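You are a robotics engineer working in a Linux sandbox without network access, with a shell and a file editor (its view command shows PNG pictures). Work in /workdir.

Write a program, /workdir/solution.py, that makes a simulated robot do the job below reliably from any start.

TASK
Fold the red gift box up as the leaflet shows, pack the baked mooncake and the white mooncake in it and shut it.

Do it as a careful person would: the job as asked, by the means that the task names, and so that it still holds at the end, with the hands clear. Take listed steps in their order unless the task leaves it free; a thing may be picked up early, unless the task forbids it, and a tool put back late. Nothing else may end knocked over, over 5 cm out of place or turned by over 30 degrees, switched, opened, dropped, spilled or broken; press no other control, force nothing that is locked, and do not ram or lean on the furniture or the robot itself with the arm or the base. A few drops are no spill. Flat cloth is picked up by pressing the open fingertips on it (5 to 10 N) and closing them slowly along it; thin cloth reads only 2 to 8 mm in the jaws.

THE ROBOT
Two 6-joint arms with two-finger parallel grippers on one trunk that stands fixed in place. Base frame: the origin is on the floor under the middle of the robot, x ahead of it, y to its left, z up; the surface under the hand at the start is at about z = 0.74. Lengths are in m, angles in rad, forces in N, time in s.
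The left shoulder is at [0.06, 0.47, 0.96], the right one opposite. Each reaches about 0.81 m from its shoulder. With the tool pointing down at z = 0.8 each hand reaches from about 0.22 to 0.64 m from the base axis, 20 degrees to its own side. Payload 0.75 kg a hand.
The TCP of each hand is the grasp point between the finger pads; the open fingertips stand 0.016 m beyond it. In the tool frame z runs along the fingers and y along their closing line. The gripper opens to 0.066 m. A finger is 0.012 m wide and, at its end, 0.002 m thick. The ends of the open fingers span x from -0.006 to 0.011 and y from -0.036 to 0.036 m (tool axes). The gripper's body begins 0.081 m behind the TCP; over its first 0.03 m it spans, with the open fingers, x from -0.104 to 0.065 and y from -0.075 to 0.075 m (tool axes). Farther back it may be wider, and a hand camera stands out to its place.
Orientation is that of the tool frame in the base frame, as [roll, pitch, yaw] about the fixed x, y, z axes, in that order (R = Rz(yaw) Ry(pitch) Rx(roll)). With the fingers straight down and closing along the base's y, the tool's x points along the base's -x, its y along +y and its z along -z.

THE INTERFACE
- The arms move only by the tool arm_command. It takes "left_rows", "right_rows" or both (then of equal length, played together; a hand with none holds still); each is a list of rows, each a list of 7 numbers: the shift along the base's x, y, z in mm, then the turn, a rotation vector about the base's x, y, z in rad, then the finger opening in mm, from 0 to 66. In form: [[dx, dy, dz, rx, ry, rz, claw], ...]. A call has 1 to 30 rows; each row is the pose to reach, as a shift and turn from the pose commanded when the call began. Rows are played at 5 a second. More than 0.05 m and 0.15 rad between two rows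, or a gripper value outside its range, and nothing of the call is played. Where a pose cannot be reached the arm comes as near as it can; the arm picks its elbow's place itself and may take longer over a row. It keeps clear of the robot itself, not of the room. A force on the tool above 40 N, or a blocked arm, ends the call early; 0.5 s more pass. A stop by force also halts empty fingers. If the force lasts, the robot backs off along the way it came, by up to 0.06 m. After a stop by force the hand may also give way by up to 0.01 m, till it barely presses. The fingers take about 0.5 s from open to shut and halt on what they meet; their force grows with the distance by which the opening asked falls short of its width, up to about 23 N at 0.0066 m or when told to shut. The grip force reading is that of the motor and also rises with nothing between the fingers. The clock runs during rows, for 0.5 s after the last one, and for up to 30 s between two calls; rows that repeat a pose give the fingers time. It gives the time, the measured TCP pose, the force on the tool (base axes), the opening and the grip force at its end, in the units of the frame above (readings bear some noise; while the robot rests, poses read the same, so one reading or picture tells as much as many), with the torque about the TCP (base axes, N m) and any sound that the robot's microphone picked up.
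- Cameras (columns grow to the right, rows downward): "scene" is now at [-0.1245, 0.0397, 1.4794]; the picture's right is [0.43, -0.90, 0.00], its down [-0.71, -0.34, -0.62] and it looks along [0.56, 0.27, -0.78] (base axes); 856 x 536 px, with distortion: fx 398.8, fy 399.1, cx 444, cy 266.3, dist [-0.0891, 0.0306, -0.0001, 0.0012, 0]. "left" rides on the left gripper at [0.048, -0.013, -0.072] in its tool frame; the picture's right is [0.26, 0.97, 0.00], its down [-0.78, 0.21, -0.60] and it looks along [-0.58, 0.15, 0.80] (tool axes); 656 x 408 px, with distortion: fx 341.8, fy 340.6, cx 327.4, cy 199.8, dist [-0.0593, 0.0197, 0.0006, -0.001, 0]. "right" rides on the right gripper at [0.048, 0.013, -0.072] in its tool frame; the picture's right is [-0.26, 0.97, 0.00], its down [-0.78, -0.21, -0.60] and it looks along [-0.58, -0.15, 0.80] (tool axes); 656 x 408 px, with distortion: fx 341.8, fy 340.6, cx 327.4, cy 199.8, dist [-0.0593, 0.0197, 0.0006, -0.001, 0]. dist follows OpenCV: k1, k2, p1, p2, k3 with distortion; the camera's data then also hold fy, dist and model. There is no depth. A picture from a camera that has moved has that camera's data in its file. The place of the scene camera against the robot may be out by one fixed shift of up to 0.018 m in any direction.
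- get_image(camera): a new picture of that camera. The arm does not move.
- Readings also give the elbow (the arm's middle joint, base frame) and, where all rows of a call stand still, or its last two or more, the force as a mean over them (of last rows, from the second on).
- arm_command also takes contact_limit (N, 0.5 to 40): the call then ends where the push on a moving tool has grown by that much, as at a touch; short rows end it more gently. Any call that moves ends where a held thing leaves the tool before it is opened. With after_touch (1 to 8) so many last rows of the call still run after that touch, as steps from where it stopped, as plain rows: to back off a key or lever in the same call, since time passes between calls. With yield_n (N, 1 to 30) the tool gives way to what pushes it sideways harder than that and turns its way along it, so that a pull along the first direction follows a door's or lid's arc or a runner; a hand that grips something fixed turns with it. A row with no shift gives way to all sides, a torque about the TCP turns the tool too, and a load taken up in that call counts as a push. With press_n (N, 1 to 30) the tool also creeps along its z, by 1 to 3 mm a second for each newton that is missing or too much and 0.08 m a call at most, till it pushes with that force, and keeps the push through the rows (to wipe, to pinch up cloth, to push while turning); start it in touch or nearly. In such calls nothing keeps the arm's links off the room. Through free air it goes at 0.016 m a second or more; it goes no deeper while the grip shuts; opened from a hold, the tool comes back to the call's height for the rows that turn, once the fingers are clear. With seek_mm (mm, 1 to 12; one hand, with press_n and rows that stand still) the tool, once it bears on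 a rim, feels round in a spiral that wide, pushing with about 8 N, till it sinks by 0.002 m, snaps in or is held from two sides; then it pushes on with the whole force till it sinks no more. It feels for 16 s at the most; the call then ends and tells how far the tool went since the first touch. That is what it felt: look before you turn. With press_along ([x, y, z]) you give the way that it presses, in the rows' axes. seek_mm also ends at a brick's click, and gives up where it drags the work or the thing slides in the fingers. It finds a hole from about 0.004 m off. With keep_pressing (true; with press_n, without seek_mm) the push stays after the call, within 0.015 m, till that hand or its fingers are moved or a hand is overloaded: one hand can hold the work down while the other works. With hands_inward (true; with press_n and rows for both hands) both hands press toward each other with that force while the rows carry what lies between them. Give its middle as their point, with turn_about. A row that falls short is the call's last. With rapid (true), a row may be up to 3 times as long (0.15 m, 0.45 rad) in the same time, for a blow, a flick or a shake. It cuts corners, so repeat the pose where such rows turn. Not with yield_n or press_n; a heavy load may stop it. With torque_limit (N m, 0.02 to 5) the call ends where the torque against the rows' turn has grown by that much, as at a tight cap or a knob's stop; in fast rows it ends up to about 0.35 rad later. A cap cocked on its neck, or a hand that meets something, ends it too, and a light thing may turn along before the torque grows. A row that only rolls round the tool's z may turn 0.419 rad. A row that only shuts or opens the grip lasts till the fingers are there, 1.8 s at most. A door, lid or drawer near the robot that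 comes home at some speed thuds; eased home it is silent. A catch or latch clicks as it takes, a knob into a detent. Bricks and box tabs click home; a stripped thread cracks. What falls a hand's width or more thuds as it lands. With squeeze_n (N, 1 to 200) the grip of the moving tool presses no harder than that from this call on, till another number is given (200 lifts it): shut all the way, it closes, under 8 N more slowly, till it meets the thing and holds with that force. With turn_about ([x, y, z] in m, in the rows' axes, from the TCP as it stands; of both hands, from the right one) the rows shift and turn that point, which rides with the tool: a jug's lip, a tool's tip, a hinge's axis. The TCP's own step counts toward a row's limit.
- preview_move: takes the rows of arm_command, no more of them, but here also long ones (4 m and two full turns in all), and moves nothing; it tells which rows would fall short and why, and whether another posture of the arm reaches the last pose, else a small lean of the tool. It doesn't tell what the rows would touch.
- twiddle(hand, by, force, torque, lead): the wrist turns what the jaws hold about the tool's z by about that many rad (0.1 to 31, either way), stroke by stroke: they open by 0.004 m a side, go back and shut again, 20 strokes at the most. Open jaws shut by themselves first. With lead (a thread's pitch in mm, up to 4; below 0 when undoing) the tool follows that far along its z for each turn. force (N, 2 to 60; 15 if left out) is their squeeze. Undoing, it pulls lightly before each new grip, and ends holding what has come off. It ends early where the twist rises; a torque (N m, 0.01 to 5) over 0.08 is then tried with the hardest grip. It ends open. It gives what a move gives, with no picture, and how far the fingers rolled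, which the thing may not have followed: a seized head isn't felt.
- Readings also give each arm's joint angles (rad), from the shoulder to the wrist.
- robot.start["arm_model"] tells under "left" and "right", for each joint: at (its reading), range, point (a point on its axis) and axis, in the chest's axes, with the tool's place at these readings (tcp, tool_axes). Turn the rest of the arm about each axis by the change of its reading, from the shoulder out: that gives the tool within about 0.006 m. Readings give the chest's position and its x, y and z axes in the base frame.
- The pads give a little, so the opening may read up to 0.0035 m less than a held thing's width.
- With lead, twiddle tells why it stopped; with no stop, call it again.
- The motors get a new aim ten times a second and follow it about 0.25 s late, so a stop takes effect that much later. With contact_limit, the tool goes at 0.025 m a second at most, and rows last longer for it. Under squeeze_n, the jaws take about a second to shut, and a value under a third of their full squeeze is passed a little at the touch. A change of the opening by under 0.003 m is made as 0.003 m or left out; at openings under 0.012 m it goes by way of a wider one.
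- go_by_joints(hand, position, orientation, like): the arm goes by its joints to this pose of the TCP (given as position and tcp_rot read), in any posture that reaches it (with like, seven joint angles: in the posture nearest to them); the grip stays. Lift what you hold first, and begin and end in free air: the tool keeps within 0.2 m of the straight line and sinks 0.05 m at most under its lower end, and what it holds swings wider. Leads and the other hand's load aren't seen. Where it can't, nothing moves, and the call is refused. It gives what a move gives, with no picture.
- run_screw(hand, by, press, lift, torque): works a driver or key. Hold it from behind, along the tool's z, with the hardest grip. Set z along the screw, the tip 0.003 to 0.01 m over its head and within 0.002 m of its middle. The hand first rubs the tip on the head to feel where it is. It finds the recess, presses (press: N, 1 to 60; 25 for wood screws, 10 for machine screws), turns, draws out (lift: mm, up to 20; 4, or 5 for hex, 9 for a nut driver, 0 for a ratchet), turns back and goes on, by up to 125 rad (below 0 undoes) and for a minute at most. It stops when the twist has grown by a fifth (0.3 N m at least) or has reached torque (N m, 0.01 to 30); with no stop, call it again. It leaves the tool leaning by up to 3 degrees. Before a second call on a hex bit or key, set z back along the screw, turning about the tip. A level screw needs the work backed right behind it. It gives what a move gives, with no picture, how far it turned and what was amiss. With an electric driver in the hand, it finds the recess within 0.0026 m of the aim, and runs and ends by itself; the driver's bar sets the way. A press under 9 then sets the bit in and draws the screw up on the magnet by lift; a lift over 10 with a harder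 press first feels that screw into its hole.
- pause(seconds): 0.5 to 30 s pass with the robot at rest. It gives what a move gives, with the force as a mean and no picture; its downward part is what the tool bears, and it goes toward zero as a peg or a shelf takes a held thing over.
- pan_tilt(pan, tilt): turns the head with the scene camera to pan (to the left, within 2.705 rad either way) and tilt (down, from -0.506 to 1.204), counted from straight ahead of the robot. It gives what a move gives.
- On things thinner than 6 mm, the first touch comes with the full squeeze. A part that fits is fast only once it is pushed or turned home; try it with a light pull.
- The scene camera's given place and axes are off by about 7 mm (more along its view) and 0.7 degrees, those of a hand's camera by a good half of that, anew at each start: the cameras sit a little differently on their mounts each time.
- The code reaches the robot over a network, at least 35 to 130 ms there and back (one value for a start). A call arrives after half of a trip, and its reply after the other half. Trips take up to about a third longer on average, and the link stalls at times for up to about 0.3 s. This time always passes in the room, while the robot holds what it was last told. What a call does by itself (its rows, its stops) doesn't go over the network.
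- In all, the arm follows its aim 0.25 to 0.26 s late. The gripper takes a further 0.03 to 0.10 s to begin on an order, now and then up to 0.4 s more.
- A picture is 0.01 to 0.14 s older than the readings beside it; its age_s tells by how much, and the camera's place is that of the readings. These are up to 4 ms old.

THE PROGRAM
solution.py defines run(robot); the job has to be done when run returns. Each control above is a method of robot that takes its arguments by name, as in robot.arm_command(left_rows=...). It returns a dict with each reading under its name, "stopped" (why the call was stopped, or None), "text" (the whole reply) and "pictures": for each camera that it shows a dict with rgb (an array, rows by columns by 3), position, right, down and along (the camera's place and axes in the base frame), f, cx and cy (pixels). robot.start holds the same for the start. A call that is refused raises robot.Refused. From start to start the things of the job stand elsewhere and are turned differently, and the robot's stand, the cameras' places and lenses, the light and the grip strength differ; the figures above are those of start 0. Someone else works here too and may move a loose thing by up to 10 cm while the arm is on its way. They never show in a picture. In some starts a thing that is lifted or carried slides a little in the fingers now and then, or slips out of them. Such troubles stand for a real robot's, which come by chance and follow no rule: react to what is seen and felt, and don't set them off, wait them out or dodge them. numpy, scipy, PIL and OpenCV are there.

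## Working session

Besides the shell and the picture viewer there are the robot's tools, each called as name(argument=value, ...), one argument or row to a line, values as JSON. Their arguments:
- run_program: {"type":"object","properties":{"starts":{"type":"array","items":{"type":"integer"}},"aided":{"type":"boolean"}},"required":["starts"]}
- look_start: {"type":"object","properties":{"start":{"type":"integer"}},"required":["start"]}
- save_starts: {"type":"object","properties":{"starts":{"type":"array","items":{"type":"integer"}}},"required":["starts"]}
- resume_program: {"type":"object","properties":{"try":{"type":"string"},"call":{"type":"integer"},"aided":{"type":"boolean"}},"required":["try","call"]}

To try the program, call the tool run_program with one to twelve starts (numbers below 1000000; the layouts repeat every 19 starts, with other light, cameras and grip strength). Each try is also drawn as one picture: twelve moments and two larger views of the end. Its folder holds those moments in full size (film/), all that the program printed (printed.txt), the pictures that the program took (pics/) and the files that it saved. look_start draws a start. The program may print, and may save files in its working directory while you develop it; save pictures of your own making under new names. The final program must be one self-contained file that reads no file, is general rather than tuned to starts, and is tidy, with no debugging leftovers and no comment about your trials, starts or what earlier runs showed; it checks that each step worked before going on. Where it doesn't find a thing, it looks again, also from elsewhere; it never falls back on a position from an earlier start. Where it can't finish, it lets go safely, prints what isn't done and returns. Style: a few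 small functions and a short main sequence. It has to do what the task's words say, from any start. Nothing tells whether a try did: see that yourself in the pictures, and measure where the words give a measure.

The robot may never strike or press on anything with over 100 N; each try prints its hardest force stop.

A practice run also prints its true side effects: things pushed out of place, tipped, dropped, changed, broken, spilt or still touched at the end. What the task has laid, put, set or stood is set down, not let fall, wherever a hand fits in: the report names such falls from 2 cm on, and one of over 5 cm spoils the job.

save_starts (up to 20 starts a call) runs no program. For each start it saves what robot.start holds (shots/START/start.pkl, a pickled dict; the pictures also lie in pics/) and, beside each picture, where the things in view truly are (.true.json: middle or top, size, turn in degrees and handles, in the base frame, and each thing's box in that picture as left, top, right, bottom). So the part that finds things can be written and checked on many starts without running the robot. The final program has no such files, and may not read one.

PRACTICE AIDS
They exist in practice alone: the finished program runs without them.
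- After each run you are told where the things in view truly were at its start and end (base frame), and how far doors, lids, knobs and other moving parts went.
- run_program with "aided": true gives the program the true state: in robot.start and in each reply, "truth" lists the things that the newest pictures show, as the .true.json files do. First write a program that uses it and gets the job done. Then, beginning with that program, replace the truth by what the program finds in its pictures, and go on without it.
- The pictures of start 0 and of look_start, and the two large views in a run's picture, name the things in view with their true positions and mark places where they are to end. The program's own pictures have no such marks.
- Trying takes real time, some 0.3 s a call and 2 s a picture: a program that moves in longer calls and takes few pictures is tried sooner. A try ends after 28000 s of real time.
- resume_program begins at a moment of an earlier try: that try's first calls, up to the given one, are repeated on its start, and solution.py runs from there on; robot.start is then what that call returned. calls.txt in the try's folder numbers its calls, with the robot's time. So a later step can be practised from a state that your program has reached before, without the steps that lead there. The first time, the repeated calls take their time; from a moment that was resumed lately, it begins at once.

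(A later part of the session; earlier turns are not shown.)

```bash
cd /workdir; sed -n 1,400p dev/steps.py
```

```text
# ---------------------------------------------------------------- folding
WORK_X, NEAREST_X, ONE_HAND_Y, TWO_HANDS_Y, LID_Y = 405, 385, 160, 50, -70      # where the box lies for each kind of work
# How far the free edge is from the crease, where along it a finger may go, where the other hand may hold the card,
# where the box lies meanwhile, the angle to bend it to, and the angle that must stay.
FLAPS = {
    'side': (50.5, (0, -18, 18, -36, 36), [(0, -20), (0, -36), (0, 20), (0, 36)], TWO_HANDS_Y, 162, 87),
    'top': (55, (0, -15, 15)),
    'front': (106.2, (0, -15, 15), [(0, 15), (0, 0), (0, 28)], TWO_HANDS_Y, 88, 30),
    'wing': (42.1, (0,), [(-10, 150), (-30, 150), (-10, 125), (-10, 175), (-40, 125)], LID_Y, 160, 90),
    'flap': (42.1, (0, -40, 40), [(45, 160), (-45, 160), (35, 150), (-35, 150)], LID_Y, 95, 42),
}
OTHER_PLACES = [(0, 0), (0, 0), (15, -25), (-10, 25), (25, 0), (0, -35)]        # added after so many mishaps
# A spot on the blank's edge, the point of its long axis about which a push there turns it, and what must lie flat.
SHOVES = [((66, 215), -57, ('back', 186.1)), ((77, -138), 121, ('front', 106.2))]


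def bearing(vector):
    return np.degrees(np.arctan2(vector[1], vector[0]))


def raised(T, height):
    return frame(p=Z * height) @ T


def Move(arm, path, penalty=0.0, **details):
    return SimpleNamespace(arm=arm, path=path, penalty=penalty, **details)


def holds(world, spots, tilts=(15, 30, 40, 47)):
    """Ways of pressing the card down at one of these spots."""
    moves = []
    for arm, (rank, spot) in product(world.arms, enumerate(spots)):
        point = apply(world.box(), (*spot, CARD)[:3])
        home = bearing(SHOULDER[arm.side] - point)
        for azimuth, tilt in product(home + np.array([-50, -25, 0, 25, 50]), tilts):
            moves.append(Move(arm, [(fingertip(lean(azimuth, tilt, azimuth + 90), point), 0)], 0.05 * rank, point=point))
    return moves


def pair(world, moves, spare, holders, bends, what):
    """The best of these moves together with a way for the other hand to hold the box, clear of the card as it bends."""
    obstacles, pairs = np.vstack([world.obstacles(changed=bend) for bend in [()] + bends]), []
    usable = {arm: world.rank([holder for holder in holders if holder.arm is not arm], obstacles) for arm in world.arms}
    for move in world.rank([move for move in moves if usable[move.arm]], world.obstacles(spare))[:30]:
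        if pairs and move.cost + move.penalty > pairs[0][0]:
            break
        swept = np.vstack([hull(T, gap, 6) for T, gap, *_ in move.path[::len(move.path) // 8 + 1]])
        for holder in world.rank(usable[move.arm], np.vstack([obstacles, swept]))[:1]:
            lever = abs(np.cross(holder.point - move.point, move.line)[2]) if hasattr(move, 'line') else 0
            pairs.append((move.cost + move.penalty + 0.7 * holder.cost ** 2 + holder.penalty + lever / 100, move, holder))
            pairs.sort(key=lambda pair: pair[0])
    if not pairs:
        raise Trouble(f'no room to {what}')
    return pairs[0][1:]


def hold(world, move, force=15):
    T, gap = move.path[0]
    world.travel(move.arm, raised(T, 25), gap)
    world.check(move.arm)
    move.arm.follow([(T,), (T, gap, -Z * force)], 7)
    world.loosen(2, 1)


def skim(world, move, force, pace):
    """Press the fingertips down, draw them along the move's path at the height where they touched, and lift them."""
    arm = move.arm
    world.park(world.other(arm))
    hold(world, move, force)
    touch = (arm.pose() - arm.aim)[2, 3]
    arm.follow([(raised(T, touch), 0, -force * Z) for T, _ in move.path[1:]], pace)
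    lag = (arm.aim - arm.pose())[:3, 3] * (1, 1, 0)
    SKIM[:]=arm.side[0],'touch %.1f'%touch,'lag',lag[:2],'dz %.1f'%(arm.pose()-arm.aim)[2,3],'F',np.array(arm.reply[arm.side+'_wrist_force']).round(),'reach %.0f'%np.hypot(*(arm.aim[:3,3]-SHOULDER[arm.side])[:2])  #D
    arm.follow([(frame(p=lag) @ arm.aim, None, -force * Z), (frame(p=lag / 2) @ arm.aim,)], 7)
    arm.rise(75)


def placed(places, points):
    """Points of the box's frame as they lie with the box at each of these places (x, y, yaw)."""
    x, y, z = np.transpose(points)
    flat = (x + 1j * y) * np.exp(1j * places[:, 2:]) + places[:, :1] + 1j * places[:, 1:2]
    return np.stack([flat.real, flat.imag, TABLE + z + 0 * flat.real], -1)


def crowding(world, places):
    """How far the box would stray from the free part of the table at each of these places."""
    points = placed(places, carry(fold(world.angles), OUTLINE[0][::5], OUTLINE[1][::5]))
    room = np.min([world.beyond(points) - 24, points[..., 0] - 120]
                  + [np.linalg.norm((points - cake)[..., :2], axis=2) - CAKE_RADIUS - 15 for cake in world.cakes.values()], (0, 2))
    return np.maximum(-room, 0)


def berths(world, wish):
    """Places to which the box might be dragged, and how crowded the way to each is."""
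    shifts = np.array([(0, 0, 0), *product(range(-180, 181, 9), range(-280, 281, 14), [0])], float)
    shifts[1:, :2] += (wish - world.place[:2] + (4.5, 7)) % (9, 14) - (4.5, 7)
    return world.place + shifts, sum(crowding(world, world.place + share * shifts) for share in (0.33, 0.66))


def haul(world, goal):
    """Take the box by its locked front wall and slide it, square to the robot, to this place; False if no hand can."""
    goal = np.r_[goal[:2], goal[2] - wrapped(goal[2])]
    grips = [fingertip(rot(Y, slant) @ lean(0, 0, heading), (0, -48.2, 38)) for slant in range(-30, 31, 15) for heading in (90, -90)]
    moves = [Move(arm, [(world.box(place) @ T, 30) for place in np.linspace(world.place, goal, 4)], abs(T[0, 2]) / 4)
             for arm, T in product(world.arms, grips) if world.locked]
    for move in world.rank(moves, world.obstacles(list(PANELS)))[:1]:
        arm, start = move.arm, move.path[0][0]
        world.park(world.other(arm))
        world.travel(arm, raised(start, 60), 30)
        world.check(arm)
        arm.go(raised(start, 24), pace=15)
        arm.settle()
        arm.follow([(start,)] + [(start, 0)] * 4, 15, squeeze_n=12)
        g=arm.opening  #D
        arm.follow([(T,) for T, _ in move.path[1:]], 8)
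        arm.settle(2)
        arm.follow([(arm.aim, 30)] * 3 + [(raised(arm.aim, 80), 66)], 15, squeeze_n=200)
        world.loosen(4, 3)
        world.place[:] = goal
        world.inspect(arm)
        print('   haul',arm.side[0],'cost %.2f grip %.1f'%(move.cost,g),'to',goal[:2].round(),'miss',(world.place-goal)[:2].round(),'yaw %.0f'%np.degrees(world.place[2]),tstr(arm.reply))  #D
        return True
    return False


def drag(world, goal):
    """Slide the box to this place under pressed fingertips, unless it can be taken by its wall."""
    if haul(world, goal):
        return
    spots = [(0, 0), (0, 30), (0, -30)] + [(0, 149)] * int(world.angles['back'] < 4)
    shift = np.r_[goal[:2] - world.place[:2], 0]
    moves = [move for move in world.rank(holds(world, spots, (0, 15, 30, 42)), world.obstacles())
             if move.point[0] + min(shift[0], 0) > world.edge + 25]
    for move in moves:
        move.path = [(frame(p=share * shift) @ move.path[0][0], 0) for share in np.linspace(0, 1, 4)]
        move.penalty += move.cost / 2
    move = best(world, moves, world.obstacles(list(PANELS)), 'slide the box')
    skim(world, move, 13, 12)
    world.loosen(2 + np.linalg.norm(shift) / 12, 3)
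    world.place[:] = goal
    world.inspect(move.arm)
    print('   drag',shift[:2].round(),'to',goal[:2].round(),'miss',(world.place-goal)[:2].round(),'yaw %.0f %.0f'%tuple(np.degrees([goal[2],world.place[2]])),*SKIM)  #D


def swung(places, pivot, turn):
    """These places of the box after it has turned by so many degrees about a point of its long axis."""
    after = places + (0, 0, np.radians(turn))
    after[:, :2] += (placed(places, [(0, pivot, 0)]) - placed(after, [(0, pivot, 0)]))[:, 0, :2]
    return after


def shoves(world, place, spot, pivot, turn):
    """The usable ways for shut fingertips to slide on the table and push this spot of the blank's edge round."""
    stages, moves = [(0, 20)] + [(turn * share, 5) for share in np.linspace(0, 1, 6)], []
    points = [placed(swung(place[None], pivot, angle), [spot + room * np.sign(spot[0]) * X])[0, 0] for angle, room in stages]
    for arm, swing, more, roll in product(world.arms, (0, -45, 45), (0, 12, -12), (90, 30, 150)):
        homes = [SHOULDER[arm.side] - point for point in points]
        turns = [lean(bearing(home) + swing, np.interp(np.hypot(*home[:2]), (480, 690), (3, 30)) + more, bearing(home) + roll)
                 for home in homes]
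        moves.append(Move(arm, [(fingertip(R, point), 0) for R, point in zip(turns, points)], abs(swing) / 300))
    with world.supposing(place):
        return world.rank(moves, world.obstacles([name for name in family(['lid']) if world.angles[name] < 25]))


def shove(world, move, spot, pivot, turn):
    NOTE('shove', move)  #D
    skim(world, move, 4, 8)
    goal=swung(world.place[None], pivot, turn)[0]  #D
    world.place[:] = swung(world.place[None], pivot, turn)[0]
    world.loosen(4 + abs(turn) / 5, 2 + abs(turn) / 10)
    world.inspect(move.arm)
    print('   shove',spot[:2],'%.0f'%turn,'to',goal[:2].round(),'miss',(world.place-goal)[:2].round(),'yaw %.0f %.0f'%tuple(np.degrees([goal[2],world.place[2]])),*SKIM)  #D


def turn_box(world, wish, askew):
    """One step toward turning the box square: a shove at one end, or a drag that makes room for one; False if neither can be."""
    places, crowd = berths(world, wish)
    distance, options = np.linalg.norm((places - world.place)[:, :2], axis=1), []
    for ((x, y), pivot, panel), most in product(SHOVES, (50, 35, 20)):
        if abs(slope(world, *panel)) > 12:
            continue
        turn = -np.clip(askew, -most, most)
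        spot = np.array([x * np.sign(turn * y), y, 0])
        cost = crowd + (50 + 0.3 * distance) * (distance > 0) - 3 * abs(turn) + 60 * max(world.mishaps - 1, 0) * world.dice.random()
        for share in (0, 0.4, 0.8, 1.1):
            after = swung(places, pivot, share * turn)
            finger = placed(after, [spot + np.sign(spot[0]) * X * (5 if share else 20)])[:, 0]
            reach = np.min([np.linalg.norm((finger - shoulder)[:, :2], axis=1) for shoulder in SHOULDER.values()], 0)
            stray = np.max([max(world.edge + 18, 222) - finger[:, 0], 80 - world.beyond(finger), reach - 670,
                            (350 - reach) / 2, world.edge + 70 - after[:, 0], 0 * reach], 0)
            cost = cost + crowding(world, after) ** 2 / 10 + 10 * stray
        cost += 0.15 * np.linalg.norm(after[:, :2] - wish, axis=1)
        options += [(cost[i], i, spot, pivot, turn) for i in cost.argsort()[:8]]
    for cost, i, *how in sorted(options, key=lambda option: option[0]):
        for move in shoves(world, places[i], *how):
            print('  turn plan %.0f'%cost,places[i][:2]-world.place[:2],how)  #D
            drag(world, places[i]) if distance[i] else shove(world, move, *how)
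            return True
    return False


def slide(world, y):
    """Bring the box, square to the robot, to this distance to the left."""
    wish = np.add((max(WORK_X, world.edge + 100), y), OTHER_PLACES[world.mishaps])
    drags = 0
    for _ in range(30):
        askew = np.degrees(wrapped(world.place[2]))
        places, crowd = berths(world, wish)
        cost = (np.linalg.norm((places[:, :2] - wish) * (1.3, 1), axis=1) + crowd + crowding(world, places) ** 2 / 5
                + 6 * np.maximum(max(world.edge + 95, NEAREST_X) - places[:, 0], 0))
        if abs(askew) > 3 + 2 * drags and haul(world, places[cost.argmin()]):
            drags += 1
        elif not (abs(askew) > 8 + drags and turn_box(world, wish, askew)):
            if cost[0] < cost.min() + 18 + 5 * drags:
                return
            drag(world, places[cost.argmin()])
            drags += 1
    raise Trouble('the box does not slide')


def station(world, y, plan):
    """Slide the box to this distance to the left, and on from there till the hands have room; gives their moves."""
    def awkward(place):
        with world.supposing(place), suppress(Trouble):
            return max(move.cost for move in plan())
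        return 2

    slide(world, y)
    for bearable in (0.9, 0.96, 1):
        with suppress(Trouble):
            moves = plan()
            if max(move.cost for move in moves) < bearable:
                NOTE('', *moves)  #D
                return moves
        places = world.place + sorted(product((0, -16, 16, -32, 32), (0, -28, 28, -56, 56), [0]), key=np.linalg.norm)
        costs = []
        for place in places[1:][(crowding(world, places) < 18)[1:] & (places[1:, 0] > world.edge + 80)]:
            costs.append((awkward(place), *place))
            if costs[-1][0] < 0.78:
                break
        if costs and min(costs)[0] < awkward(world.place) - 0.05:
            drag(world, np.array(min(costs)[1:]))
    return plan()


def best(world, moves, obstacles, what):
    moves = world.rank(moves, obstacles)
    if not moves:
        raise Trouble(f'no room to {what}')
    return moves[0]


def on_flap(hinge, length, how, angle, gap=66, bite=0.0):
    """The pose with the finger at the lower edge of a flap at this angle, its tip reaching so far past that edge."""
    R, finger, along = how
    out, up = rot(-Y, angle) @ X, rot(-Y, angle) @ Z
    face = unit(hinge[:3, :3].T @ R @ (0, finger * 0.09, -1) * (1, 0, 1))
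    point = length * out - CARD / 2 * up + along * Y - bite * (face if face[0] < out[0] else out)
    return fingertip(R, apply(hinge, point), finger, gap)


def arc(hinge, length, how, start, end):
    """The way of a finger that pushes a flap over by its face."""
    path = []
    for angle in np.linspace(start, end, int((end - start) / 7) + 2):
        bite = max(np.clip(length * np.sin(np.radians(start)) - 1, 0, 12), np.interp(angle, (45, 75), (0, 12)))
        push = rot(-Y, angle) @ (-np.interp(angle, (30, 70), (5, 0)), 0, min(0.3 * (angle - start), 0.08 * angle))
        gap = np.interp(angle, (15, 55, 140), (66, 30, 24))
        path.append((on_flap(hinge, length, how, angle, gap, bite), gap, hinge[:3, :3] @ push))
    return path


def sweeps(world, name, length, alongs, end):
    hinge, moves = world.hinge(name), []
    out, side = hinge[:3, 0], hinge[:3, 1]
    for arm, along, tilt, slant, finger in product(world.arms, alongs, (10, 18), range(-40, 41, 10), (1, -1)):
        how = rot(side, tilt) @ rot(out, slant) @ lean(0, 0, bearing(finger * out)), finger, along
        if strain(arm.side, fingertip(how[0], hinge[:3, 3])) < 1.2:
            moves.append(Move(arm, arc(hinge, length, how, slope(world, name, length), end), abs(slant) / 150, how=how,
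                              point=apply(hinge, along * Y), line=out))
    return moves


def slope(world, name, length):
    """The angle at which a flap's far edge stands, seen from its hinge; there may be more creases between."""
    _, hinge, away, _ = PANELS[name]
    x, y = np.add(hinge, np.multiply(away, length - 2))
    last = list(PANELS)[CHART[int(y) + 250, int(x) + 250]]
    out, _, up = apply(inv(world.hinge(name)) @ world.panel(last), (x, y, CARD / 2))
    return np.degrees(np.arctan2(up, out))


def pinch(hinge, length, how, angle, slack):
    """The pose and opening with one fingertip on the card behind a crease and the other at the flap's edge."""
    slant, finger, along = how
    out, side = hinge[:3, 0], hinge[:3, 1]
    pin = np.array([length - 63, along, CARD / 2])
    span = rot(-Y, angle) @ (length + slack, along, 0.5 - CARD / 2) - pin
    gap = min(np.linalg.norm(span), 66)
    R = rot(side, -np.degrees(np.arctan2(span[2], span[0]))) @ rot(out, slant) @ lean(0, 0, bearing(finger * out))
    return fingertip(R, apply(hinge, pin), -finger, gap), gap


def prise(world, name, length, alongs):
    """Pin the card with one finger, nip the edge of a flat flap with the other and tip it up, so that it stays ajar."""
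    def plan():
        moves = [Move(arm, [pinch(world.hinge(name), length, how, angle, 3) for angle in (0, 38)], abs(how[0]) / 100, how=how)
                 for arm, how in product(world.arms, product(range(-36, 37, 12), (1, -1), alongs))]
        return [best(world, moves, world.obstacles(family([name])), 'lift the ' + name)]

    def at(angle, slack):
        return pinch(world.hinge(name), length, move.how, angle, slack)[0]

    move, = station(world, ONE_HAND_Y, plan)
    arm, press = move.arm, -30 * Z
    world.park(world.other(arm))
    world.travel(arm, raised(at(0, 3), 40), 66)
    world.inspect(arm)
    arm.go(raised(at(0, 3), 4), pace=15)
    arm.settle()
    world.handled = [name]
    arm.follow([(at(0, 3),), (at(0, 3), 66, press)], 8)
    arm.follow([(at(0, -1), 42, press)] * 2, 13, squeeze_n=8 if name in ('top', 'flap') else 6.5)
    g0=arm.opening  #D
    rep(world,arm,'     0',move.how[1])  #D
    for g in ((3,7,12,20),(29,38)):
        arm.follow([(at(angle, -1), 42, press) for angle in g], 8)
        rep(world,arm,'     %d'%g[-1],move.how[1])  #D
    print('   prise',name,'%.1f %.1f'%(g0,arm.opening),tstr(arm.reply))  #D
    arm.follow([(at(38, 6), 66, press / 6), (at(38, 6), 66), (raised(at(34, 6), 10),), (raised(at(20, 6), 45),)], 15)
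    world.expect(name, 14, 5)
    world.loosen(6, 2)
    world.inspect(arm, name)
    print('   prised',astr(world.angles),'|',tstr(arm.reply))  #D


def sweep(world, name, length, alongs, spots, y, end):
    """Push a lifted flap over to this angle, hold it there a while and let it come back; the other hand holds the box."""
    move, holder = station(world, y, lambda: pair(world, sweeps(world, name, length, alongs, end), family([name]),
                                                  holds(world, spots), [{name: end * i / 5} for i in (2, 3, 4, 5)], 'fold the ' + name))
    arm, out, rest = move.arm, world.hinge(name)[:3, 0], 0.58 * end
    ears = family([name])[1:] * name.startswith('side')
    world.park(arm)
    hold(world, holder, 18)
    world.travel(arm, frame(p=15 * out + 45 * Z) @ move.path[0][0], 66)
    world.check(arm)
    print('   before',astr(world.angles),'|',tstr(arm.reply))  #D
    path = arc(world.hinge(name), length, move.how, slope(world, name, length), end)
    arm.follow([(frame(p=12 * out + 20 * Z) @ path[0][0], 66), (frame(p=5 * out + 3 * Z) @ path[0][0],)], 20)
    arm.settle()
    world.handled = [name, *ears]
    arm.follow(path, 6, squeeze_n=200)
    rep(world, arm, ' end', move.how[1])  #D
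    arm.insist(world.hinge(name)[:3, :3] @ rot(-Y, end) @ Z, np.interp(end, (90, 150), (6, 30)))
    rep(world, arm, ' end', move.how[1]); print(arm.push)  #D
    world.robot.pause(seconds=3)
    back = arc(world.hinge(name), length, move.how, rest - 8, end)[::-1]
    arm.follow([(frame(p=out * 12 * i / len(back)) @ T, gap) for i, (T, gap, _) in enumerate(back)], 15)
    arm.rise(50, 66)
    holder.arm.rise(40)
    for ear in ears:
        world.expect(ear, -30, 8)
    world.expect(name, rest, 8)
    world.loosen(2, 1)
    world.inspect(arm, name, *ears)
    print(name,'seen',astr(world.angles),'|',tstr(arm.reply))  #D


def lift_edge(world, name):
    length, alongs = FLAPS[name.strip('+-')][:2]
    for _ in range(5):
        if np.radians(slope(world, name, length)) * length > 5:
            return
        prise(world, name, length, alongs[:3])
    raise Trouble(f'the edge of the {name} does not lift')


def crease(world, name):
    """Bend a flap so far over that it stays up."""
    length, alongs, spots, y, end, enough = FLAPS[name.strip('+-')]
    for _ in range(4):
        if world.angles[name] > enough:
            return
        lift_edge(world, 'top' if name == 'front' and world.angles[name] < 4 else name)
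        sweep(world, name, length, alongs, [(-x if '-' in name else x, y) for x, y in spots], y, end)
    if world.angles[name] < enough - 6:
        raise Trouble(f'the {name} does not stay up')


def straddle(hinge, axis, finger, angle, inside, clear):
    """The pose and opening with one finger behind an ear at this angle and the other inside or outside its side."""
    axis, turn, up = hinge[:3, :3].T @ axis, rot(-Y, angle), np.sign(hinge[2, 1]) * Y
    faces = [(turn @ X * (40 if inside else 36), -turn @ Z, 0, finger),
             (-16 * X, Z, clear, -finger) if inside else (-X * np.interp(angle, (30, 100), (22, 34)), -Z, clear, -finger)]
    tips = [point + 10 * normal for point, normal, _, _ in faces]
    for _ in range(4):
        across = tips[0] - tips[1] - axis * ((tips[0] - tips[1]) @ axis)
        gap, across = min(np.linalg.norm(across), 66), unit(across) * finger
        R = np.array([np.cross(across, axis), across, axis]).T
```

```bash
cd /workdir; sed -n 401,760p dev/steps.py
```

```text
        T = frame(R, np.mean(tips, 0) - R @ TIP)
        for tip, (point, normal, room, side) in zip(tips, faces):
            points = apply(T, (FINGER + Y * gap / 2) * (1, side, 1))
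            tip += normal * (CARD / 2 + room - ((points[points @ up < 27] - point) @ normal).min())
    return hinge @ T, gap


def round_corner(world, name, how, start, end, inside):
    """The way of two fingers that turn an ear; they first tip its side out a little, and at last set it upright."""
    side, path = PANELS[name][0], []
    now = world.angles[side]
    for angle in np.linspace(start - 15, end, int((end - start) / 9) + 3):
        tipped = np.interp(angle, (start - 15, start + 10), (now, min(now, 82))) if inside else np.interp(angle, (110, end), (now, 91))
        clear = np.interp(angle, (start - 15, start + (5 if inside else 60)), (6, 0))
        path.append(straddle(world.hinge(name, {side: tipped}), *how, angle, inside, clear))
    return path


def turn_ear(world, arm, name, how, end, inside):
    path = round_corner(world, name, how, world.angles[name], end, inside)
    (T, gap), rest, side = path[0], 0.56 * end, PANELS[name][0]
    world.travel(arm, raised(T, 45), gap)
    world.handled = [name]
    arm.go(T, pace=12)
    arm.follow(path, 6, squeeze_n=10)
    rep(world,arm,'   in')  #D
    world.robot.pause(seconds=2)
    world.expect(side, min(world.angles[side], 82) if inside else 90, 4)
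    arm.follow(round_corner(world, name, how, rest - 5, end, inside)[::-1], 12, squeeze_n=200)
    arm.rise(45, 66)
    world.expect(name, rest, 6)
    world.loosen(2, 1)


def fold_ear(world, name):
    """Bend an ear in against a finger inside its side, then pinch it flat to the side, so that it stays turned in."""
    x, y = np.sign(PANELS[name][1]) * (-1, 1)
    spots = [(40 * x, 20 * y), (40 * x, -20 * y), (0, -30 * y), (45 * x, 62 * y)]

    def plan():
        hinge, moves = world.hinge(name), []
        for arm, finger, turn, tilt in product(world.arms, (1, -1), (-50, 0, 50), (0, 10, 18, 26)):
            how = lean(bearing(SHOULDER[arm.side] - hinge[:3, 3]) + turn, tilt, 0)[:, 2], finger
            path = [straddle(hinge, *how, *stage, 0) for stage in ((-15, 1), (45, 1), (100, 1), (35, 0), (165, 0))]
            moves.append(Move(arm, path, 4 * (1 - abs(how[0] @ hinge[:3, 1])), how=how))
        return pair(world, moves, [name, PANELS[name][0]], holds(world, spots), [{name: 90}], 'fold the ' + name)

    for _ in range(4):
        move, holder = station(world, TWO_HANDS_Y, plan)
        arm = move.arm
        world.park(arm)
        hold(world, holder, 15)
        world.travel(arm, raised(move.path[0][0], 55), 66)
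        world.check(arm)
        if world.angles[name] < 40:
            turn_ear(world, arm, name, move.how, 100, True)
            world.look(arm)
            print(name,'seen %.1f'%world.angles[name],tstr(arm.reply))  #D
        turn_ear(world, arm, name, move.how, 165, False)
        world.inspect(arm, name)
        holder.arm.rise(40)
        print(name,'seen %.1f'%world.angles[name],tstr(arm.reply))  #D
        if world.angles[name] > 72:
            return
    raise Trouble(f'the {name} does not stay in')


def roll_over(world, how, upright, end):
    """The way of a fingertip that rolls the front wall up and over while the other finger comes down behind it."""
    slant, finger, along = how
    hinge, path = world.hinge('front'), []
    out, side = hinge[:3, 0], hinge[:3, 1]
    front, bent = world.angles['front'], world.angles['top'] + world.angles['inner']
    stages = [(a, bent, 3 * (a - front) / (upright - front)) for a in np.arange(front - 8, upright, 8)]
    stages += [(upright, b, min(3 + (b - bent) / 10, 5)) for b in np.linspace(bent, end, int((end - bent) / 11) + 2)]
    for front, bent, force in stages:
        top, total = np.interp(bent, (0, 105, 152, 180), (0, 92, 95, 58)), front + bent
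        panel = world.box() @ fold({'front': front, 'top': top, 'inner': bent - top})['inner']
        tilt = np.interp(total, (60, 180, 250), (30, 15, 0))
        R = rot(side, tilt) @ rot(out, slant) @ lean(0, 0, bearing(finger * out))
        tip = apply(panel, (along, -109.6 - np.interp(total, (60, 150, 230), (44, 41, 38)), 0))
        points = apply(inv(panel), tip + (FINGER - TIP) * (1, -finger, 1) @ R.T)
        tip -= panel[:3, 2] * points[abs(points[:, 1] + 134) < 25, 2].max()
        gap = (CARD / 2 + np.interp(total, (170, 210), (8, 0)) - (tip - hinge[:3, 3]) @ out) / np.cos(np.radians(tilt))
        gap = np.clip(gap, 45 if total < 180 else 0, 66)
        push = panel[:3, 2] * max(force, 0)
        push = push * (total < 235) - out * (push @ out) * (180 < total < 235)
        path.append((frame(R, tip - R @ (TIP - Y * finger * gap / 2)), gap, push))
    return path


def pinch_wall(world, arm, R):
    """Squeeze the foot of the inner wall out to the slots, rocking the hand to ease the tabs along and in."""
    def astride(gap, height, tilt=0):
        return fingertip(rot(world.box()[:3, 0], tilt) @ R, apply(world.box(), (0, gap / 2 - 53, height)))

    arm.follow([(astride(31, 5), 31, -10 * Z)] * 2 + [(astride(31, 9), 31)], 5, squeeze_n=8)
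    print(' seat',fine(arm.reply))  #D
    arm.follow([(astride(max(gap + 5, 9), 9), gap) for gap in (24, 21, 18, 15, 12, 9, 6, 0, 0, 0)], 8, squeeze_n=200)
    print(' shut',arm.opening,fine(arm.reply))  #D
    for tilt in (6, -6, 4, -7):
        arm.follow([(astride(9, 9, tilt), 0)] * 2, 4)
        print(' tilt',tilt,arm.opening,fine(arm.reply),arm.clicks)  #D
    arm.go(astride(9, 9, -3), 30, squeeze_n=200)
    arm.go(astride(9, 70), 30, pace=15)
    print(' open',fine(arm.reply))  #D
    top = fingertip(R, apply(world.box(), (0, -46, 54)))
    arm.go(raised(top, 10), 0)
    arm.settle()
    arm.follow([(top,), (top, 0, -24 * Z), (top, 0, -24 * Z)], 6)
    print(' press',fine(arm.reply),arm.clicks)  #D
    arm.rise(40)


def lock_front(world):
    """Roll the front wall over its ears and press it down until both its tabs click into the bottom."""
    wall, clicks = family(['front']), world.clicks()

    def plan():
        moves = [Move(arm, roll_over(world, (slant, finger, 0), 90, 180), abs(slant) / 100, how=(slant, finger, 0))
                 for arm, slant, finger in product(world.arms, range(-30, 31, 10), (1, -1))]
        return pair(world, moves, wall + ['fear+', 'fear-'], holds(world, [(0, 30), (0, 40), (0, 20)]),
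                    [{'front': 90, 'top': 45}, {'front': 90, 'top': 90}], 'lock the front wall')

    for _ in range(4):
        move, holder = station(world, TWO_HANDS_Y, plan)
        arm, R = move.arm, move.path[-1][0][:3, :3]
        world.park(arm)
        hold(world, holder, 15)
        world.handled = wall
        if world.angles['front'] < 75:
            world.travel(arm, frame(p=12 * world.hinge('front')[:3, 0] + 30 * Z) @ move.path[0][0], 66)
            world.check(arm)
            path = roll_over(world, move.how, 90, 150)
            arm.go(*path[0], pace=12)
            arm.follow(path, 6, squeeze_n=10)
            print(' rolled',fine(arm.reply))  #D
        else:
            world.travel(arm, fingertip(R, apply(world.box(), (0, -40, 70))), 40)
        pinch_wall(world, arm, R)
        holder.arm.rise(70)
        world.loosen(3, 1)
        world.locked = world.clicks() >= clicks + 2
        for name, angle in zip(wall + ['side+', 'side-', 'fear+', 'fear-'], (89.5, 85, 94, 91, 91, 89.6, 89.6)):
            world.expect(name, angle, 0 if world.locked else 3)
        if world.locked:
            world.handled = []
            return world.inspect(arm)
        world.inspect(arm, *wall)
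    raise Trouble('the front wall does not lock')


def lid_angles(world, total):
    """The back wall's and the lid's angles when the lid is pushed to this angle to the table."""
    back = min(total - max(world.angles['lid'], 0), 89)
    return {'back': back, 'lid': total - back}


def touching(world, name, angles, R, spot, finger=0, gap=0):
    """The pose with this fingertip at a spot of the lid or flap, and the finger just touching its outside."""
    panel, ends = world.panel(name, angles), np.array(PANELS[name][3])[:, 1]
    T = frame(R, apply(panel, (0, spot, 0)) - R @ (TIP + Y * finger * gap / 2))
    _, along, depth = apply(inv(panel), hull(T, gap)[len(BODY):]).T
    return frame(p=-panel[:3, 2] * depth[(ends.min() < along) & (along < ends.max() + 2)].max()) @ T, gap


def with_wall_hold(world, moves, what):
    """The left hand's best move at the lid, and a press on the front wall by the right one, leaning well away."""
    point, obstacles = apply(world.box(), (0, -47, 54.3)), world.obstacles(list(PANELS))
    holders = [Move(world.right, [(fingertip(world.box()[:3, :3] @ lean(-90, tilt, 0), point), 0)], (58 - tilt) / 20)
               for tilt in (58, 53, 48)]
    return best(world, moves, obstacles, what), best(world, holders, obstacles, 'hold the box')


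def push_lid(world, move, holder):
    """Push the lid along the move's path; the holding hand pushes back, lest the box tip over toward it."""
    (T, gap, *_), behind = move.path[0], world.box()[:3, 1]
    world.park(move.arm)
    hold(world, holder, 22)
    world.travel(move.arm, frame(p=40 * behind) @ T, gap)
    move.arm.go(frame(p=12 * behind) @ T, pace=15)
    move.arm.settle()
    world.handled = ['back', 'lid']
    move.arm.follow(move.path[:4], 8)
    holder.arm.go(push=5.5 * behind - 22 * Z, pace=4)
    rep(world,move.arm,' 4')  #D
    move.arm.follow(move.path[4:], 8)
    rep(world,move.arm,' in')  #D


def wing_grips(world):
    moves = []
    for arm, (s, wing), flip, tilt in product(world.arms, ((1, 'wing+'), (-1, 'wing-')), (0, 180), (0, 15, -15)):
        R = world.panel(wing)[:3, :3] @ rot(Z, tilt) @ rot(Y, -90 * s) @ rot(Z, 90 + flip)
        points = [apply(world.panel(wing, {'back': angle}), (103 * s, 153, CARD / 2)) for angle in range(0, 49, 8)]
        moves.append(Move(arm, [(frame(R, point - R @ TIP), 24) for point in points], abs(tilt) / 100))
    return pair(world, moves, family(['back']), holds(world, [(0, 15), (0, 5), (0, 25)]), [{'back': 48}], 'lift the lid')


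def lift_lid(world):
    """Take the flat lid by a wing and lift it so far that a finger gets under it afterwards."""
    move, holder = station(world, LID_Y, lambda: wing_grips(world))
    arm, path = move.arm, [T for T, _ in move.path]
    world.park(arm)
    hold(world, holder, 15)
    world.travel(arm, raised(path[0], 45), 24)
    world.handled = ['back']
    arm.go(path[0], pace=10)
    arm.follow([(path[0], 0)] * 3, 20, squeeze_n=8)
    arm.follow([(T,) for T in path[1:]], 8)
    print('   lifted',arm.opening,tstr(arm.reply))  #D
    arm.follow([(path[4],), (path[2],), (path[2], 24), (path[2],), (raised(path[2], 60),)], 12, squeeze_n=200)
    world.expect('back', 14, 6)
    return holder.arm


def lid_pushes(world):
    totals = np.linspace(world.angles['back'] + world.angles['lid'], 99, 16)
    moves = [Move(world.left, [touching(world, 'lid', lid_angles(world, total),
                                        world.box()[:3, :3] @ lean(azimuth, 49 - total / 7, azimuth + flip), 188) for total in totals],
                  abs(azimuth - 90) / 200) for azimuth, flip in product((70, 90, 110, 130), (90, -90))]
    return with_wall_hold(world, moves, 'raise the back wall')


def stand_back(world):
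    """Push the lid at its far end until the back wall stands against its ears."""
    move, holder = station(world, LID_Y, lambda: lid_pushes(world))
    push_lid(world, move, holder)
    world.robot.pause(seconds=3)
    move.arm.follow(move.path[:4:-1], 15)
    holder.arm.go(push=-10 * Z)
    move.arm.go(frame(p=55 * world.box()[:3, 1]) @ move.arm.aim, pace=15)
    world.expect('back', 42, 6)
    return holder.arm


def raise_back(world):
    for _ in range(6):
        if world.angles['back'] > 33:
            return
        arm = lift_lid(world) if slope(world, 'back', 145) < 8 else stand_back(world)
        arm.rise(70)
        world.expect('lid', 1, 4)
        world.loosen(3, 1)
        world.inspect(arm, 'back', 'lid')
        print('back seen',astr(world.angles),'|',tstr(arm.reply))  #D
    raise Trouble('the back wall does not stay up')


def astride_lid(world, how, total):
    """One fingertip on the lid at this angle; once the lid is low enough, the other one backs the box from behind."""
    slant, finger = how
    R = world.box()[:3, :3] @ rot(X, -np.interp(total, (148, 184), (41, 6.5))) @ rot(Y, slant) @ lean(0, 0, -90 * finger)
    spot = np.interp(total, (85, 138, 148, 184), (186, 156, 161, 166))
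    return touching(world, 'lid', lid_angles(world, total), R, spot, finger, 66)


def together(world, *moves):
    """Play equally many (pose, opening, push) steps with both arms."""
    reply = world.robot.arm_command(**{arm.side + '_rows': arm.rows(steps) for arm, steps in moves})
    for arm, _ in moves:
        arm.take(reply)
        if reply['stopped']:
            arm.halted()
    if reply['stopped']:
        raise Trouble(f"the arms stopped short: {reply['stopped']}")


def tuck_flap(world, move, helper, R):
    """Bend the flap in against the finger behind the box, and lead its edge down behind the front wall."""
    arm, behind, force, down = move.arm, world.box()[:3, 1], 6.0, -move.arm.push[2]

    def on_flap(total, flap):
        return touching(world, 'flap', {**lid_angles(world, total), 'flap': flap}, R, 221)

    def both(*stages):
        together(world, (arm, [(*astride_lid(world, move.how, total + 2.5), -down * Z - push * behind) for total, _, push in stages]),
                 (helper, [(*on_flap(total, flap), push * behind) for total, flap, push in stages]))
        rep(world,helper,' %d %d %.0f'%tuple(stages[-1])); print('       l err',(inv(world.box())@arm.pose()-inv(world.box())@arm.aim)[:3,3],down)  #D

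    flap = world.angles['flap']
    over = on_flap(146, flap - 32)[0]
    helper.follow([(helper.aim,), (frame(p=8 * Z - 45 * behind) @ helper.aim,), (frame(p=-35 * behind) @ over,), (over,)], 14)
    both(*np.linspace((146, flap - 26, 0), (147, 80, 3), 8))
    both(*np.linspace((147, 80, 3), (147, 118, force), 6))
    for _ in range(5):
        miss = (helper.aim - helper.pose() - arm.aim + arm.pose())[:3, 3] @ behind
        if miss < 1.5:
            break
        force += min(miss / 2, 3)
        both(*[(147, 118, force)] * 2)
    both(*np.linspace((147, 118, force), (161, 110, force), 8))
    for _ in range(3):
        miss = (arm.pose() - arm.aim)[2, 3]
        if miss < 1:
            break
        down += min(miss, 3)
        both(*[(161, 110, force)] * 2)
    both(*np.linspace((161, 110, force), (161, 70, 0), 3))
    helper.go(frame(p=30 * Z - 30 * behind) @ helper.aim, pace=15)


def lid_closers(world):
    totals = np.linspace(min(world.angles['back'] + world.angles['lid'], 135), 148, 16)
    pushes = [np.interp(total, (totals[0], 140), (0, 1)) * (-2.5 * world.box()[:3, 1] - 6 * Z) for total in totals]
    moves = [Move(world.left, [(*astride_lid(world, how, total), push) for total, push in zip(totals, pushes)],
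                  abs(how[0]) / 100, how=how) for how in product((0, -12, 12), (1, -1))]
    return with_wall_hold(world, moves, 'shut the lid')


def lower_lid(world):
    """Push the lid down; the other hand first holds the front wall, then tucks the flap in behind it."""
    move, holder = station(world, LID_Y, lambda: lid_closers(world))
    arm = move.arm
    push_lid(world, move, holder)
    arm.insist(-Z, 12)
    rep(world,arm,' insist %s'%arm.push)  #D
    tuck_flap(world, move, holder.arm, holder.path[0][0][:3, :3])
    rep(world,arm,' alone')  #D
    arm.follow([(*astride_lid(world, move.how, total), -7 * Z) for total in np.linspace(164, 182, 5)], 5)
    rep(world,arm,' down')  #D
    arm.follow([(frame(p=up * Z + back * world.box()[:3, 1]) @ arm.aim, 66) for up, back in ((10, 10), (60, 20), (100, 40))], 10)
    world.loosen(5, 2)
    world.park(arm)
    return holder.arm


def stays_shut(world, arm):
    """Whether the box looks shut. Till then the hands keep clear of a lid that has sprung open again."""
    def expect(*angles):
        for name, angle in zip(('back', 'lid', 'flap'), angles):
            world.expect(name, angle, 3)

    expect(46, 38, 60)
    world.robot.pause(seconds=6)
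    for _ in world.tour(arm, (), 3):
        expect(88, 94, 84)
        if world.look(arm):
            return world.angles['back'] + world.angles['lid'] > 174
        expect(46, 38, 60)
    return False


def shut_lid(world):
    for _ in range(3):
        arm = lower_lid(world)
        if stays_shut(world, arm):
            print('shut',astr(world.angles),'|',fine(arm.reply,('back','lid','flap','wing+','wing-','bear+','bear-','front')))  #D
            return
        world.inspect(arm, 'back', 'lid', 'flap')
    raise Trouble('the lid does not stay shut')
```

```bash
cd /workdir; cat dev/cakes.py dev/main.py dev/dbg.py dev/show.py
```

```text
# ---------------------------------------------------------------- the cakes
GRIP_HEIGHT, ASIDE_Y = 17, -180            # where the fingertips take a cake; where cakes wait, out of the way


def grip(centre, heading, tilt):
    R = rot(rot(Z, heading) @ X, tilt) @ lean(0, 0, heading)
    return frame(R, centre + Z * GRIP_HEIGHT - R @ TIP)


def cake_views(world, arm, T, around):
    """Poses from which to look at a cake: first from behind this gripping pose, then from straight above."""
    yield raised(T, 15) @ frame(p=(25, 0, -50))
    turns = [lean(0, 0, heading) @ rot(Y, tilt) for heading in range(0, 360, 30) for tilt in (15, 30)]
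    aside = apply(inv(arm.mount), (0, -30, 210))
    moves = [Move(arm, [(frame(R, around - R @ aside), 66)], (R @ inv(arm.mount)[:3, 2])[2]) for R in turns]
    for move in world.rank(moves, world.obstacles())[:6:2]:
        yield move.path[0][0]


def look_at_cake(world, arm, name, T, around):
    for pose in cake_views(world, arm, T, around):
        world.travel(arm, pose, 66)
        view = arm.view()
        DEBUGPIC(view)  #D
        cake = search_cake(view, name == 'baked', around, 120)
        print('   cake',name,NPIC,around,'seen',cake,'true',CAKE_TRUTH(arm.reply,name))  #D
        if cake is not None:
            return cake
    raise Trouble(f'the {name} cake is not where it should be')


def reach_for_cake(world, name, goals, hows, spare, room):
    """Choose how to carry a cake to one of these places, and bring the open fingers to just over it."""
    for _ in range(6):
        cake = world.cakes.pop(name)
        obstacles, world.cakes[name] = world.obstacles(spare), cake
        moves = [Move(arm, [(grip(cake, *how), 66), (raised(grip(goal, *how), 2), room - 1)],
                      penalty + abs(how[1]) / 100 + max(-how[1], 0) / 100, how=how, goal=goal)
                 for arm, (goal, penalty), how in product(world.arms, goals, hows)]
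        move = best(world, moves, obstacles, f'carry the {name} cake')
        arm = move.arm
        NOTE('cake %s'%(move.how,), move)  #D
        world.park(world.other(arm))
        world.cakes[name] = seen = look_at_cake(world, arm, name, move.path[0][0], cake)
        if np.linalg.norm(seen - cake) > 12:
            continue
        world.travel(arm, raised(grip(seen, *move.how), 45), 66)
        arm.go(raised(arm.aim, -23), pace=12)
        arm.settle()
        view = arm.view()
        DEBUGPIC(view)  #D
        close = search_cake(view, name == 'baked', seen, 20, 0.5)
        print('   close',NPIC,None if close is None else close-seen)  #D
        if close is not None and np.linalg.norm(close - seen) < 8:
            world.cakes[name] = close
            return move
        arm.rise(40)
    raise Trouble(f'the {name} cake does not show under the fingers')


def carry_cake(world, name, goals, hows, spare, room):
    """Take a cake with a light grip and set it down at one of these places, opening by so much; gives where it stands."""
    if name not in world.cakes:
        raise Trouble(f'cannot find the {name} cake')
    move = reach_for_cake(world, name, goals, hows, spare, room)
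    arm, cake = move.arm, world.cakes.pop(name)
    start, end, obstacles = grip(cake, *move.how), grip(move.goal, *move.how), world.obstacles()
    near = np.linalg.norm(np.linspace(cake, move.goal, 30)[:, None, :2] - obstacles[:, :2], axis=2).min(0) < 42
    height = min(obstacles[near, 2].max(initial=TABLE) - TABLE, 55) + 12
    arm.follow([(raised(start, 18),), (start,)], 8)
    arm.follow([(start, 0)], 40, squeeze_n=4)
    arm.follow([(start, 0)] * 5, 40)
    print('   grip %.1f'%arm.opening,arm.reply[arm.side+'_gripper_force'],'height',height)  #D
    if not 45 < arm.opening < 58:
        raise Trouble(f'the {name} cake is not in the fingers')
    arm.laden = True
    arm.go(raised(start, height), pace=12)
    arm.go(raised(end, height + TABLE - move.goal[2]), pace=15)
    arm.go(raised(end, 9), pace=12)
    arm.settle()
    DEBUGPIC(arm.view())  #D
    print('   grip %.1f'%arm.opening,arm.reply[arm.side+'_gripper_force'],'true',CAKE_TRUTH(arm.reply,name))  #D
    arm.go(end, pace=4)
    arm.laden = False
    arm.follow([(end, room)] * 4, 40, squeeze_n=200)
    arm.rise(55)
    return look_at_cake(world, arm, name, end, move.goal)


def clear_table(world):
    """Stand the cakes aside, so that the blank can be moved about; a far one is handed on from arm to arm."""
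    hows = list(product(range(0, 360, 20), (0, 15, -15, 30, -30)))
    for name in sorted(set(CAKES) - set(world.packed), key=lambda name: world.cakes.get(name, Y)[1]) * 2:
        if world.cakes.get(name, Y)[1] > ASIDE_Y + 15:
            others = np.array([cake for other, cake in world.cakes.items() if other != name] + [(0, 0, 0)])
            card = apply(world.box(), world.card()[1])
            goals = [np.array([world.edge + x, y, TABLE]) for y in (ASIDE_Y, -20) for x in range(55, 246, 19)]
            goals = [(goal, abs(goal[0] - 390) / 800 + (goal[1] > ASIDE_Y)) for goal in goals
                     if np.linalg.norm((card - goal)[:, :2], axis=1).min() > 55 and np.linalg.norm(others - goal, axis=1).min() > 100]
            world.cakes[name] = carry_cake(world, name, goals, hows, (), 62)


def pack_cake(world, name):
    slide(world, LID_Y)
    world.inspect(world.right)
    sides = [-np.sign(cake[0]) for cake in world.packed.values()] or (1, -1)
    hows = list(product(np.degrees(world.place[2]) + np.array([40, -40, 140, -140]), (0, 8, -8)))
    cake = carry_cake(world, name, [(apply(world.box(), (31 * s, 1.7, CARD)), 0) for s in sides], hows,
                      set(PANELS) - set(family(['lid'])), 59)
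    x, y, _ = inside = apply(inv(world.box()), cake)
    print('   packed',inside,tstr(world.right.reply))  #D
    if abs(abs(x) - 35) > 15 or abs(y) > 20:
        world.cakes[name] = cake
        raise Trouble(f'the {name} cake is not in its place')
    world.packed[name] = inside


# ---------------------------------------------------------------- the job
def get_bearings(world):
    """Find the box and the cakes, learn the arms' errors from the blank, and find the table's edge."""
    world.survey(world.calibrate)
    world.calibrate(world.right)
    for x in (280, 320, 245):
        world.travel(world.right, frame(lean(0, 0, 180), (x, -200, 940)), 66)
        view = world.right.view()
        DEBUGPIC(view)  #D
        if edge := table_front(view):
            world.edge = edge
            return
    raise Trouble("cannot make out the table's edge")


def lay_out(world):
    clear_table(world)
    slide(world, TWO_HANDS_Y)
    for arm in world.arms[::-1]:
        world.calibrate(arm)


def let_go(world):
    """Take both hands off whatever they touch, and up."""
    for arm in world.arms:
        arm.halted()
        arm.laden, arm.gap = False, arm.opening
        with suppress(Trouble, world.robot.Refused):
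            arm.go(gap=min(arm.opening + 8, 66) if arm.opening > 1.5 else 0, squeeze_n=200)
        with suppress(Trouble, world.robot.Refused):
            arm.go(raised(arm.aim, max(TABLE + 170 - arm.aim[2, 3], 0)), pace=12)


def recover(world):
    """After a mishap: find everything anew, and measure the hinges that may have moved."""
    for arm in world.arms:
        arm.anchor(arm.aim)
    world.survey(lambda arm: world.inspect(arm, *world.handled or ['bottom']))
    clear_table(world)


def attempt(world, step, *names):
    for world.mishaps in range(len(OTHER_PLACES)):
        try:
            if world.mishaps and step is not get_bearings:
                recover(world)
            return step(world, *names)
        except (Trouble, world.robot.Refused) as trouble:
            print('TROUBLE',step.__name__,names,trouble,'|',tstr(world.left.reply))  #D
            let_go(world)
            reason = str(trouble)
    raise Trouble(reason)


STEPS = [(get_bearings,), (lay_out,), (lift_edge, 'top'), (crease, 'side+'), (crease, 'side-'),
         (fold_ear, 'fear+'), (fold_ear, 'bear+'), (fold_ear, 'fear-'), (fold_ear, 'bear-'), (crease, 'front'), (lock_front,),
         (lift_edge, 'wing+'), (lift_edge, 'wing-'), (lift_edge, 'flap'), (crease, 'wing+'), (crease, 'wing-'), (crease, 'flap'),
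         (raise_back,), (pack_cake, 'baked'), (pack_cake, 'white'), (shut_lid,)]


def run(robot):
    world = World(robot)
    world, first = BEGIN(world)  #D
    for arm in world.arms:
        if first: continue  #D
        arm.anchor(REST[arm.side])
    for i, (step, *names) in enumerate(STEPS):
        if i < first: continue  #D
        if not MARK(world, i): break  #D
        try:
            attempt(world, step, *names)
        except Trouble as trouble:
            print(f'Not done ({trouble}):', ', '.join(' '.join([step.__name__, *names]) for step, *names in STEPS[i:]))
            return
    for arm in world.arms:
        world.park(arm)
import pickle,time
np.set_printoptions(precision=1,suppress=True,linewidth=200)
NAMES={'front wall':'front','wall top':'top','inner wall':'inner','back wall':'back','lid':'lid','lid flap':'flap'}
for a_,b_ in (('right','+'),('left','-')):
    NAMES.update({a_+' side':'side'+b_,a_+' front ear':'fear'+b_,a_+' back ear':'bear'+b_,a_+' lid wing':'wing'+b_})
def truth(o):
    t={x['name'].replace('red gift box','').strip():x for x in o.get('truth') or []}
    return {NAMES[k]:v['now'] for k,v in t.items() if 'now' in v and k in NAMES}, t.get('')
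def astr(a): return ' '.join(f'{k}={v:.0f}' for k,v in sorted(a.items()) if abs(v)>1.5 and not (a.get('top',0)>80 and a.get('inner',0)>84 and k[:3] in ('fro','top','inn','sid','fea','bea','win') and -7<v-90<(11 if k[0]=='w' else 7)))
def tstr(o):
    a,b=truth(o)
    return astr(a)+(f" box {np.array(b['centre'])*1000} {b['yaw']:.0f} t{b['tilt']}" if b else '')
NPIC=[0]; SKIM=[]
def DEBUG(w,arm,view,box,fit,spread=None,unsure=()):
    NPIC[0]+=1
    pickle.dump((view.picture,box,spread,dict(w.angles),dict(w.doubt),unsure,truth(arm.reply)[0]),open(f'look{NPIC[0]:03d}.pkl','wb'))
    if fit is None: print('look',NPIC[0],'none mis %.2f'%w.misfit); return
    if fit.share<0.75 or w.misfit>0.04: print('look',NPIC[0],arm.side[0],'n',fit.count,'share %.2f mis %.2f'%(fit.share,w.misfit),'step',fit.step[:3],np.degrees(fit.step[3:]),astr(fit.angles))
    cv2.imwrite(f'look{NPIC[0]:03d}.jpg',draw(view,fit.box,fit.angles,fit.info,1,str(NPIC[0]))[...,::-1])
def tip(side,gap): return np.array([3.7,side*gap/2,16.3])
def rep(w,arm,tag='',s=1):
    B=inv(w.box()); T=B@arm.pose(); A=B@arm.aim
    print(tag,arm.side[0],'tip',apply(T,tip(s,arm.opening)),'err',T[:3,3]-A[:3,3],'gap %.0f'%arm.opening,'F',np.array(arm.reply[arm.side+'_wrist_force']),'|',tstr(arm.reply))
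def save(w,name='w.pkl'):
    pickle.dump(({k:v for k,v in w.__dict__.items() if k not in('robot','left','right','place','arms','lens')},[{k:v for k,v in a.__dict__.items() if k not in('robot','reply','error','lens')} for a in (w.left,w.right)]),open(name,'wb'))
def load(robot,path):
    w=World(robot); d,arms=pickle.load(open(path,'rb')); d.pop('spare',0); w.state[:]=d.pop('state'); w.__dict__.update(d)
    for a,d in zip((w.left,w.right),arms): a.__dict__.update(d)
    w.locked=w.locked or FIRST>10
    return w
def start_from_truth(robot):
    w=World(robot); b=truth(robot.start)[1]
    w.place[:]=b['centre'][0]*1000,b['centre'][1]*1000,np.radians(b['yaw']); w.loosen(3,1)
    return w
def NOTE(what,*moves):
    t='  plan '+what
    for m in moves:
        R=m.path[0][0][:3,:3]
        t+=' | %s cost %.2f tilt %.0f az %.0f cam %.0f'%(m.arm.side[0],m.cost,np.degrees(np.arccos(-R[2,2])),np.degrees(np.arctan2(-R[1,2],-R[0,2])),np.degrees(np.arctan2(R[1,0],R[0,0])))
    print(t)
EDGES=[230,320,185,250,305,185,250,300,290,250,265,245,285,300,270,300,305,255,295]
def SOUND(arm):
    t=[l for l in arm.reply['text'].split('\n') if any(k in l.lower() for k in ('sound','click','heard','microphone'))]
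    if t: print('SOUND',t,[k for k in arm.reply if 'sound' in k or 'hear' in k])
    return t
def DEBUGPIC(view):
    NPIC[0]+=1
    pickle.dump((view.picture,view.pose),open(f'pic{NPIC[0]:03d}.pkl','wb'))
def fine(o,names=('front','top','inner','fear+','fear-','side+','side-')):
    a=truth(o)[0]; s=' '.join(f'{k}={a[k]:.1f}' for k in names if k in a)
    if all(k in a for k in ('front','top','inner')): s+=' tab %s'%apply(fold(a)['inner'],(45,-161.8,CARD/2))[1:].round(2).tolist()
    return s
def CAKE_TRUTH(o,name):
    return next((np.array(x['centre'])*1000 for x in o.get('truth') or [] if x['name']==name+' mooncake'),None)
FIRST,LAST,STATE=0,99,None
def BEGIN(w):
    return (load(w.robot,STATE),FIRST) if STATE else (w,0)
def MARK(w,i):
    save(w,f'w{i}.pkl'); t=w.robot.pause(seconds=0.5+i/100)['time_s']
    print('==',i,STEPS[i][0].__name__,*STEPS[i][1:],'t=%.0f'%t,'cpu %.0f'%time.process_time(),'wall %.0f'%(time.time()-T0))
    return i<=LAST
T0=time.time()
_run=run
def run(robot):
    if STATE: robot.start['pictures']={s:robot.get_image(camera=s)['pictures'][s] for s in ('left','right')}
    _run(robot)
def draw(view, box, angles, info=None, zoom=1.5, text=''):
    im=(255*(np.clip(view.rgb,0,255)/255)**0.7).astype(np.uint8)
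    im=cv2.resize(im,None,fx=zoom,fy=zoom,interpolation=cv2.INTER_CUBIC)
    if info is not None:
        for p,r,f in zip(info['pixels'],info['res'],info['found']):
            cv2.circle(im,tuple(np.int32(((p+0.5)*zoom-0.5)*16)),20,(0,255,0) if f and abs(r)<1.2 else (255,255,0) if f else (0,0,255),-1,cv2.LINE_AA,4)
    elif box is not None:
        for p in box_edges(view,box,angles)[2]: cv2.circle(im,tuple(np.int32(((p+0.5)*zoom-0.5)*16)),20,(0,255,255),-1,cv2.LINE_AA,4)
    cv2.putText(im,text,(5,18),0,0.55,(0,255,255),2)
    return im
def sheet(ims,cols,path='/tmp/a.png'):
    h=max(i.shape[0] for i in ims); w=max(i.shape[1] for i in ims)
    ims=[np.pad(i,((0,h-i.shape[0]),(0,w-i.shape[1]),(0,0))) for i in ims]
    while len(ims)%cols: ims.append(ims[0]*0)
    cv2.imwrite(path,np.vstack([np.hstack(ims[i:i+cols]) for i in range(0,len(ims),cols)])[...,::-1])
```

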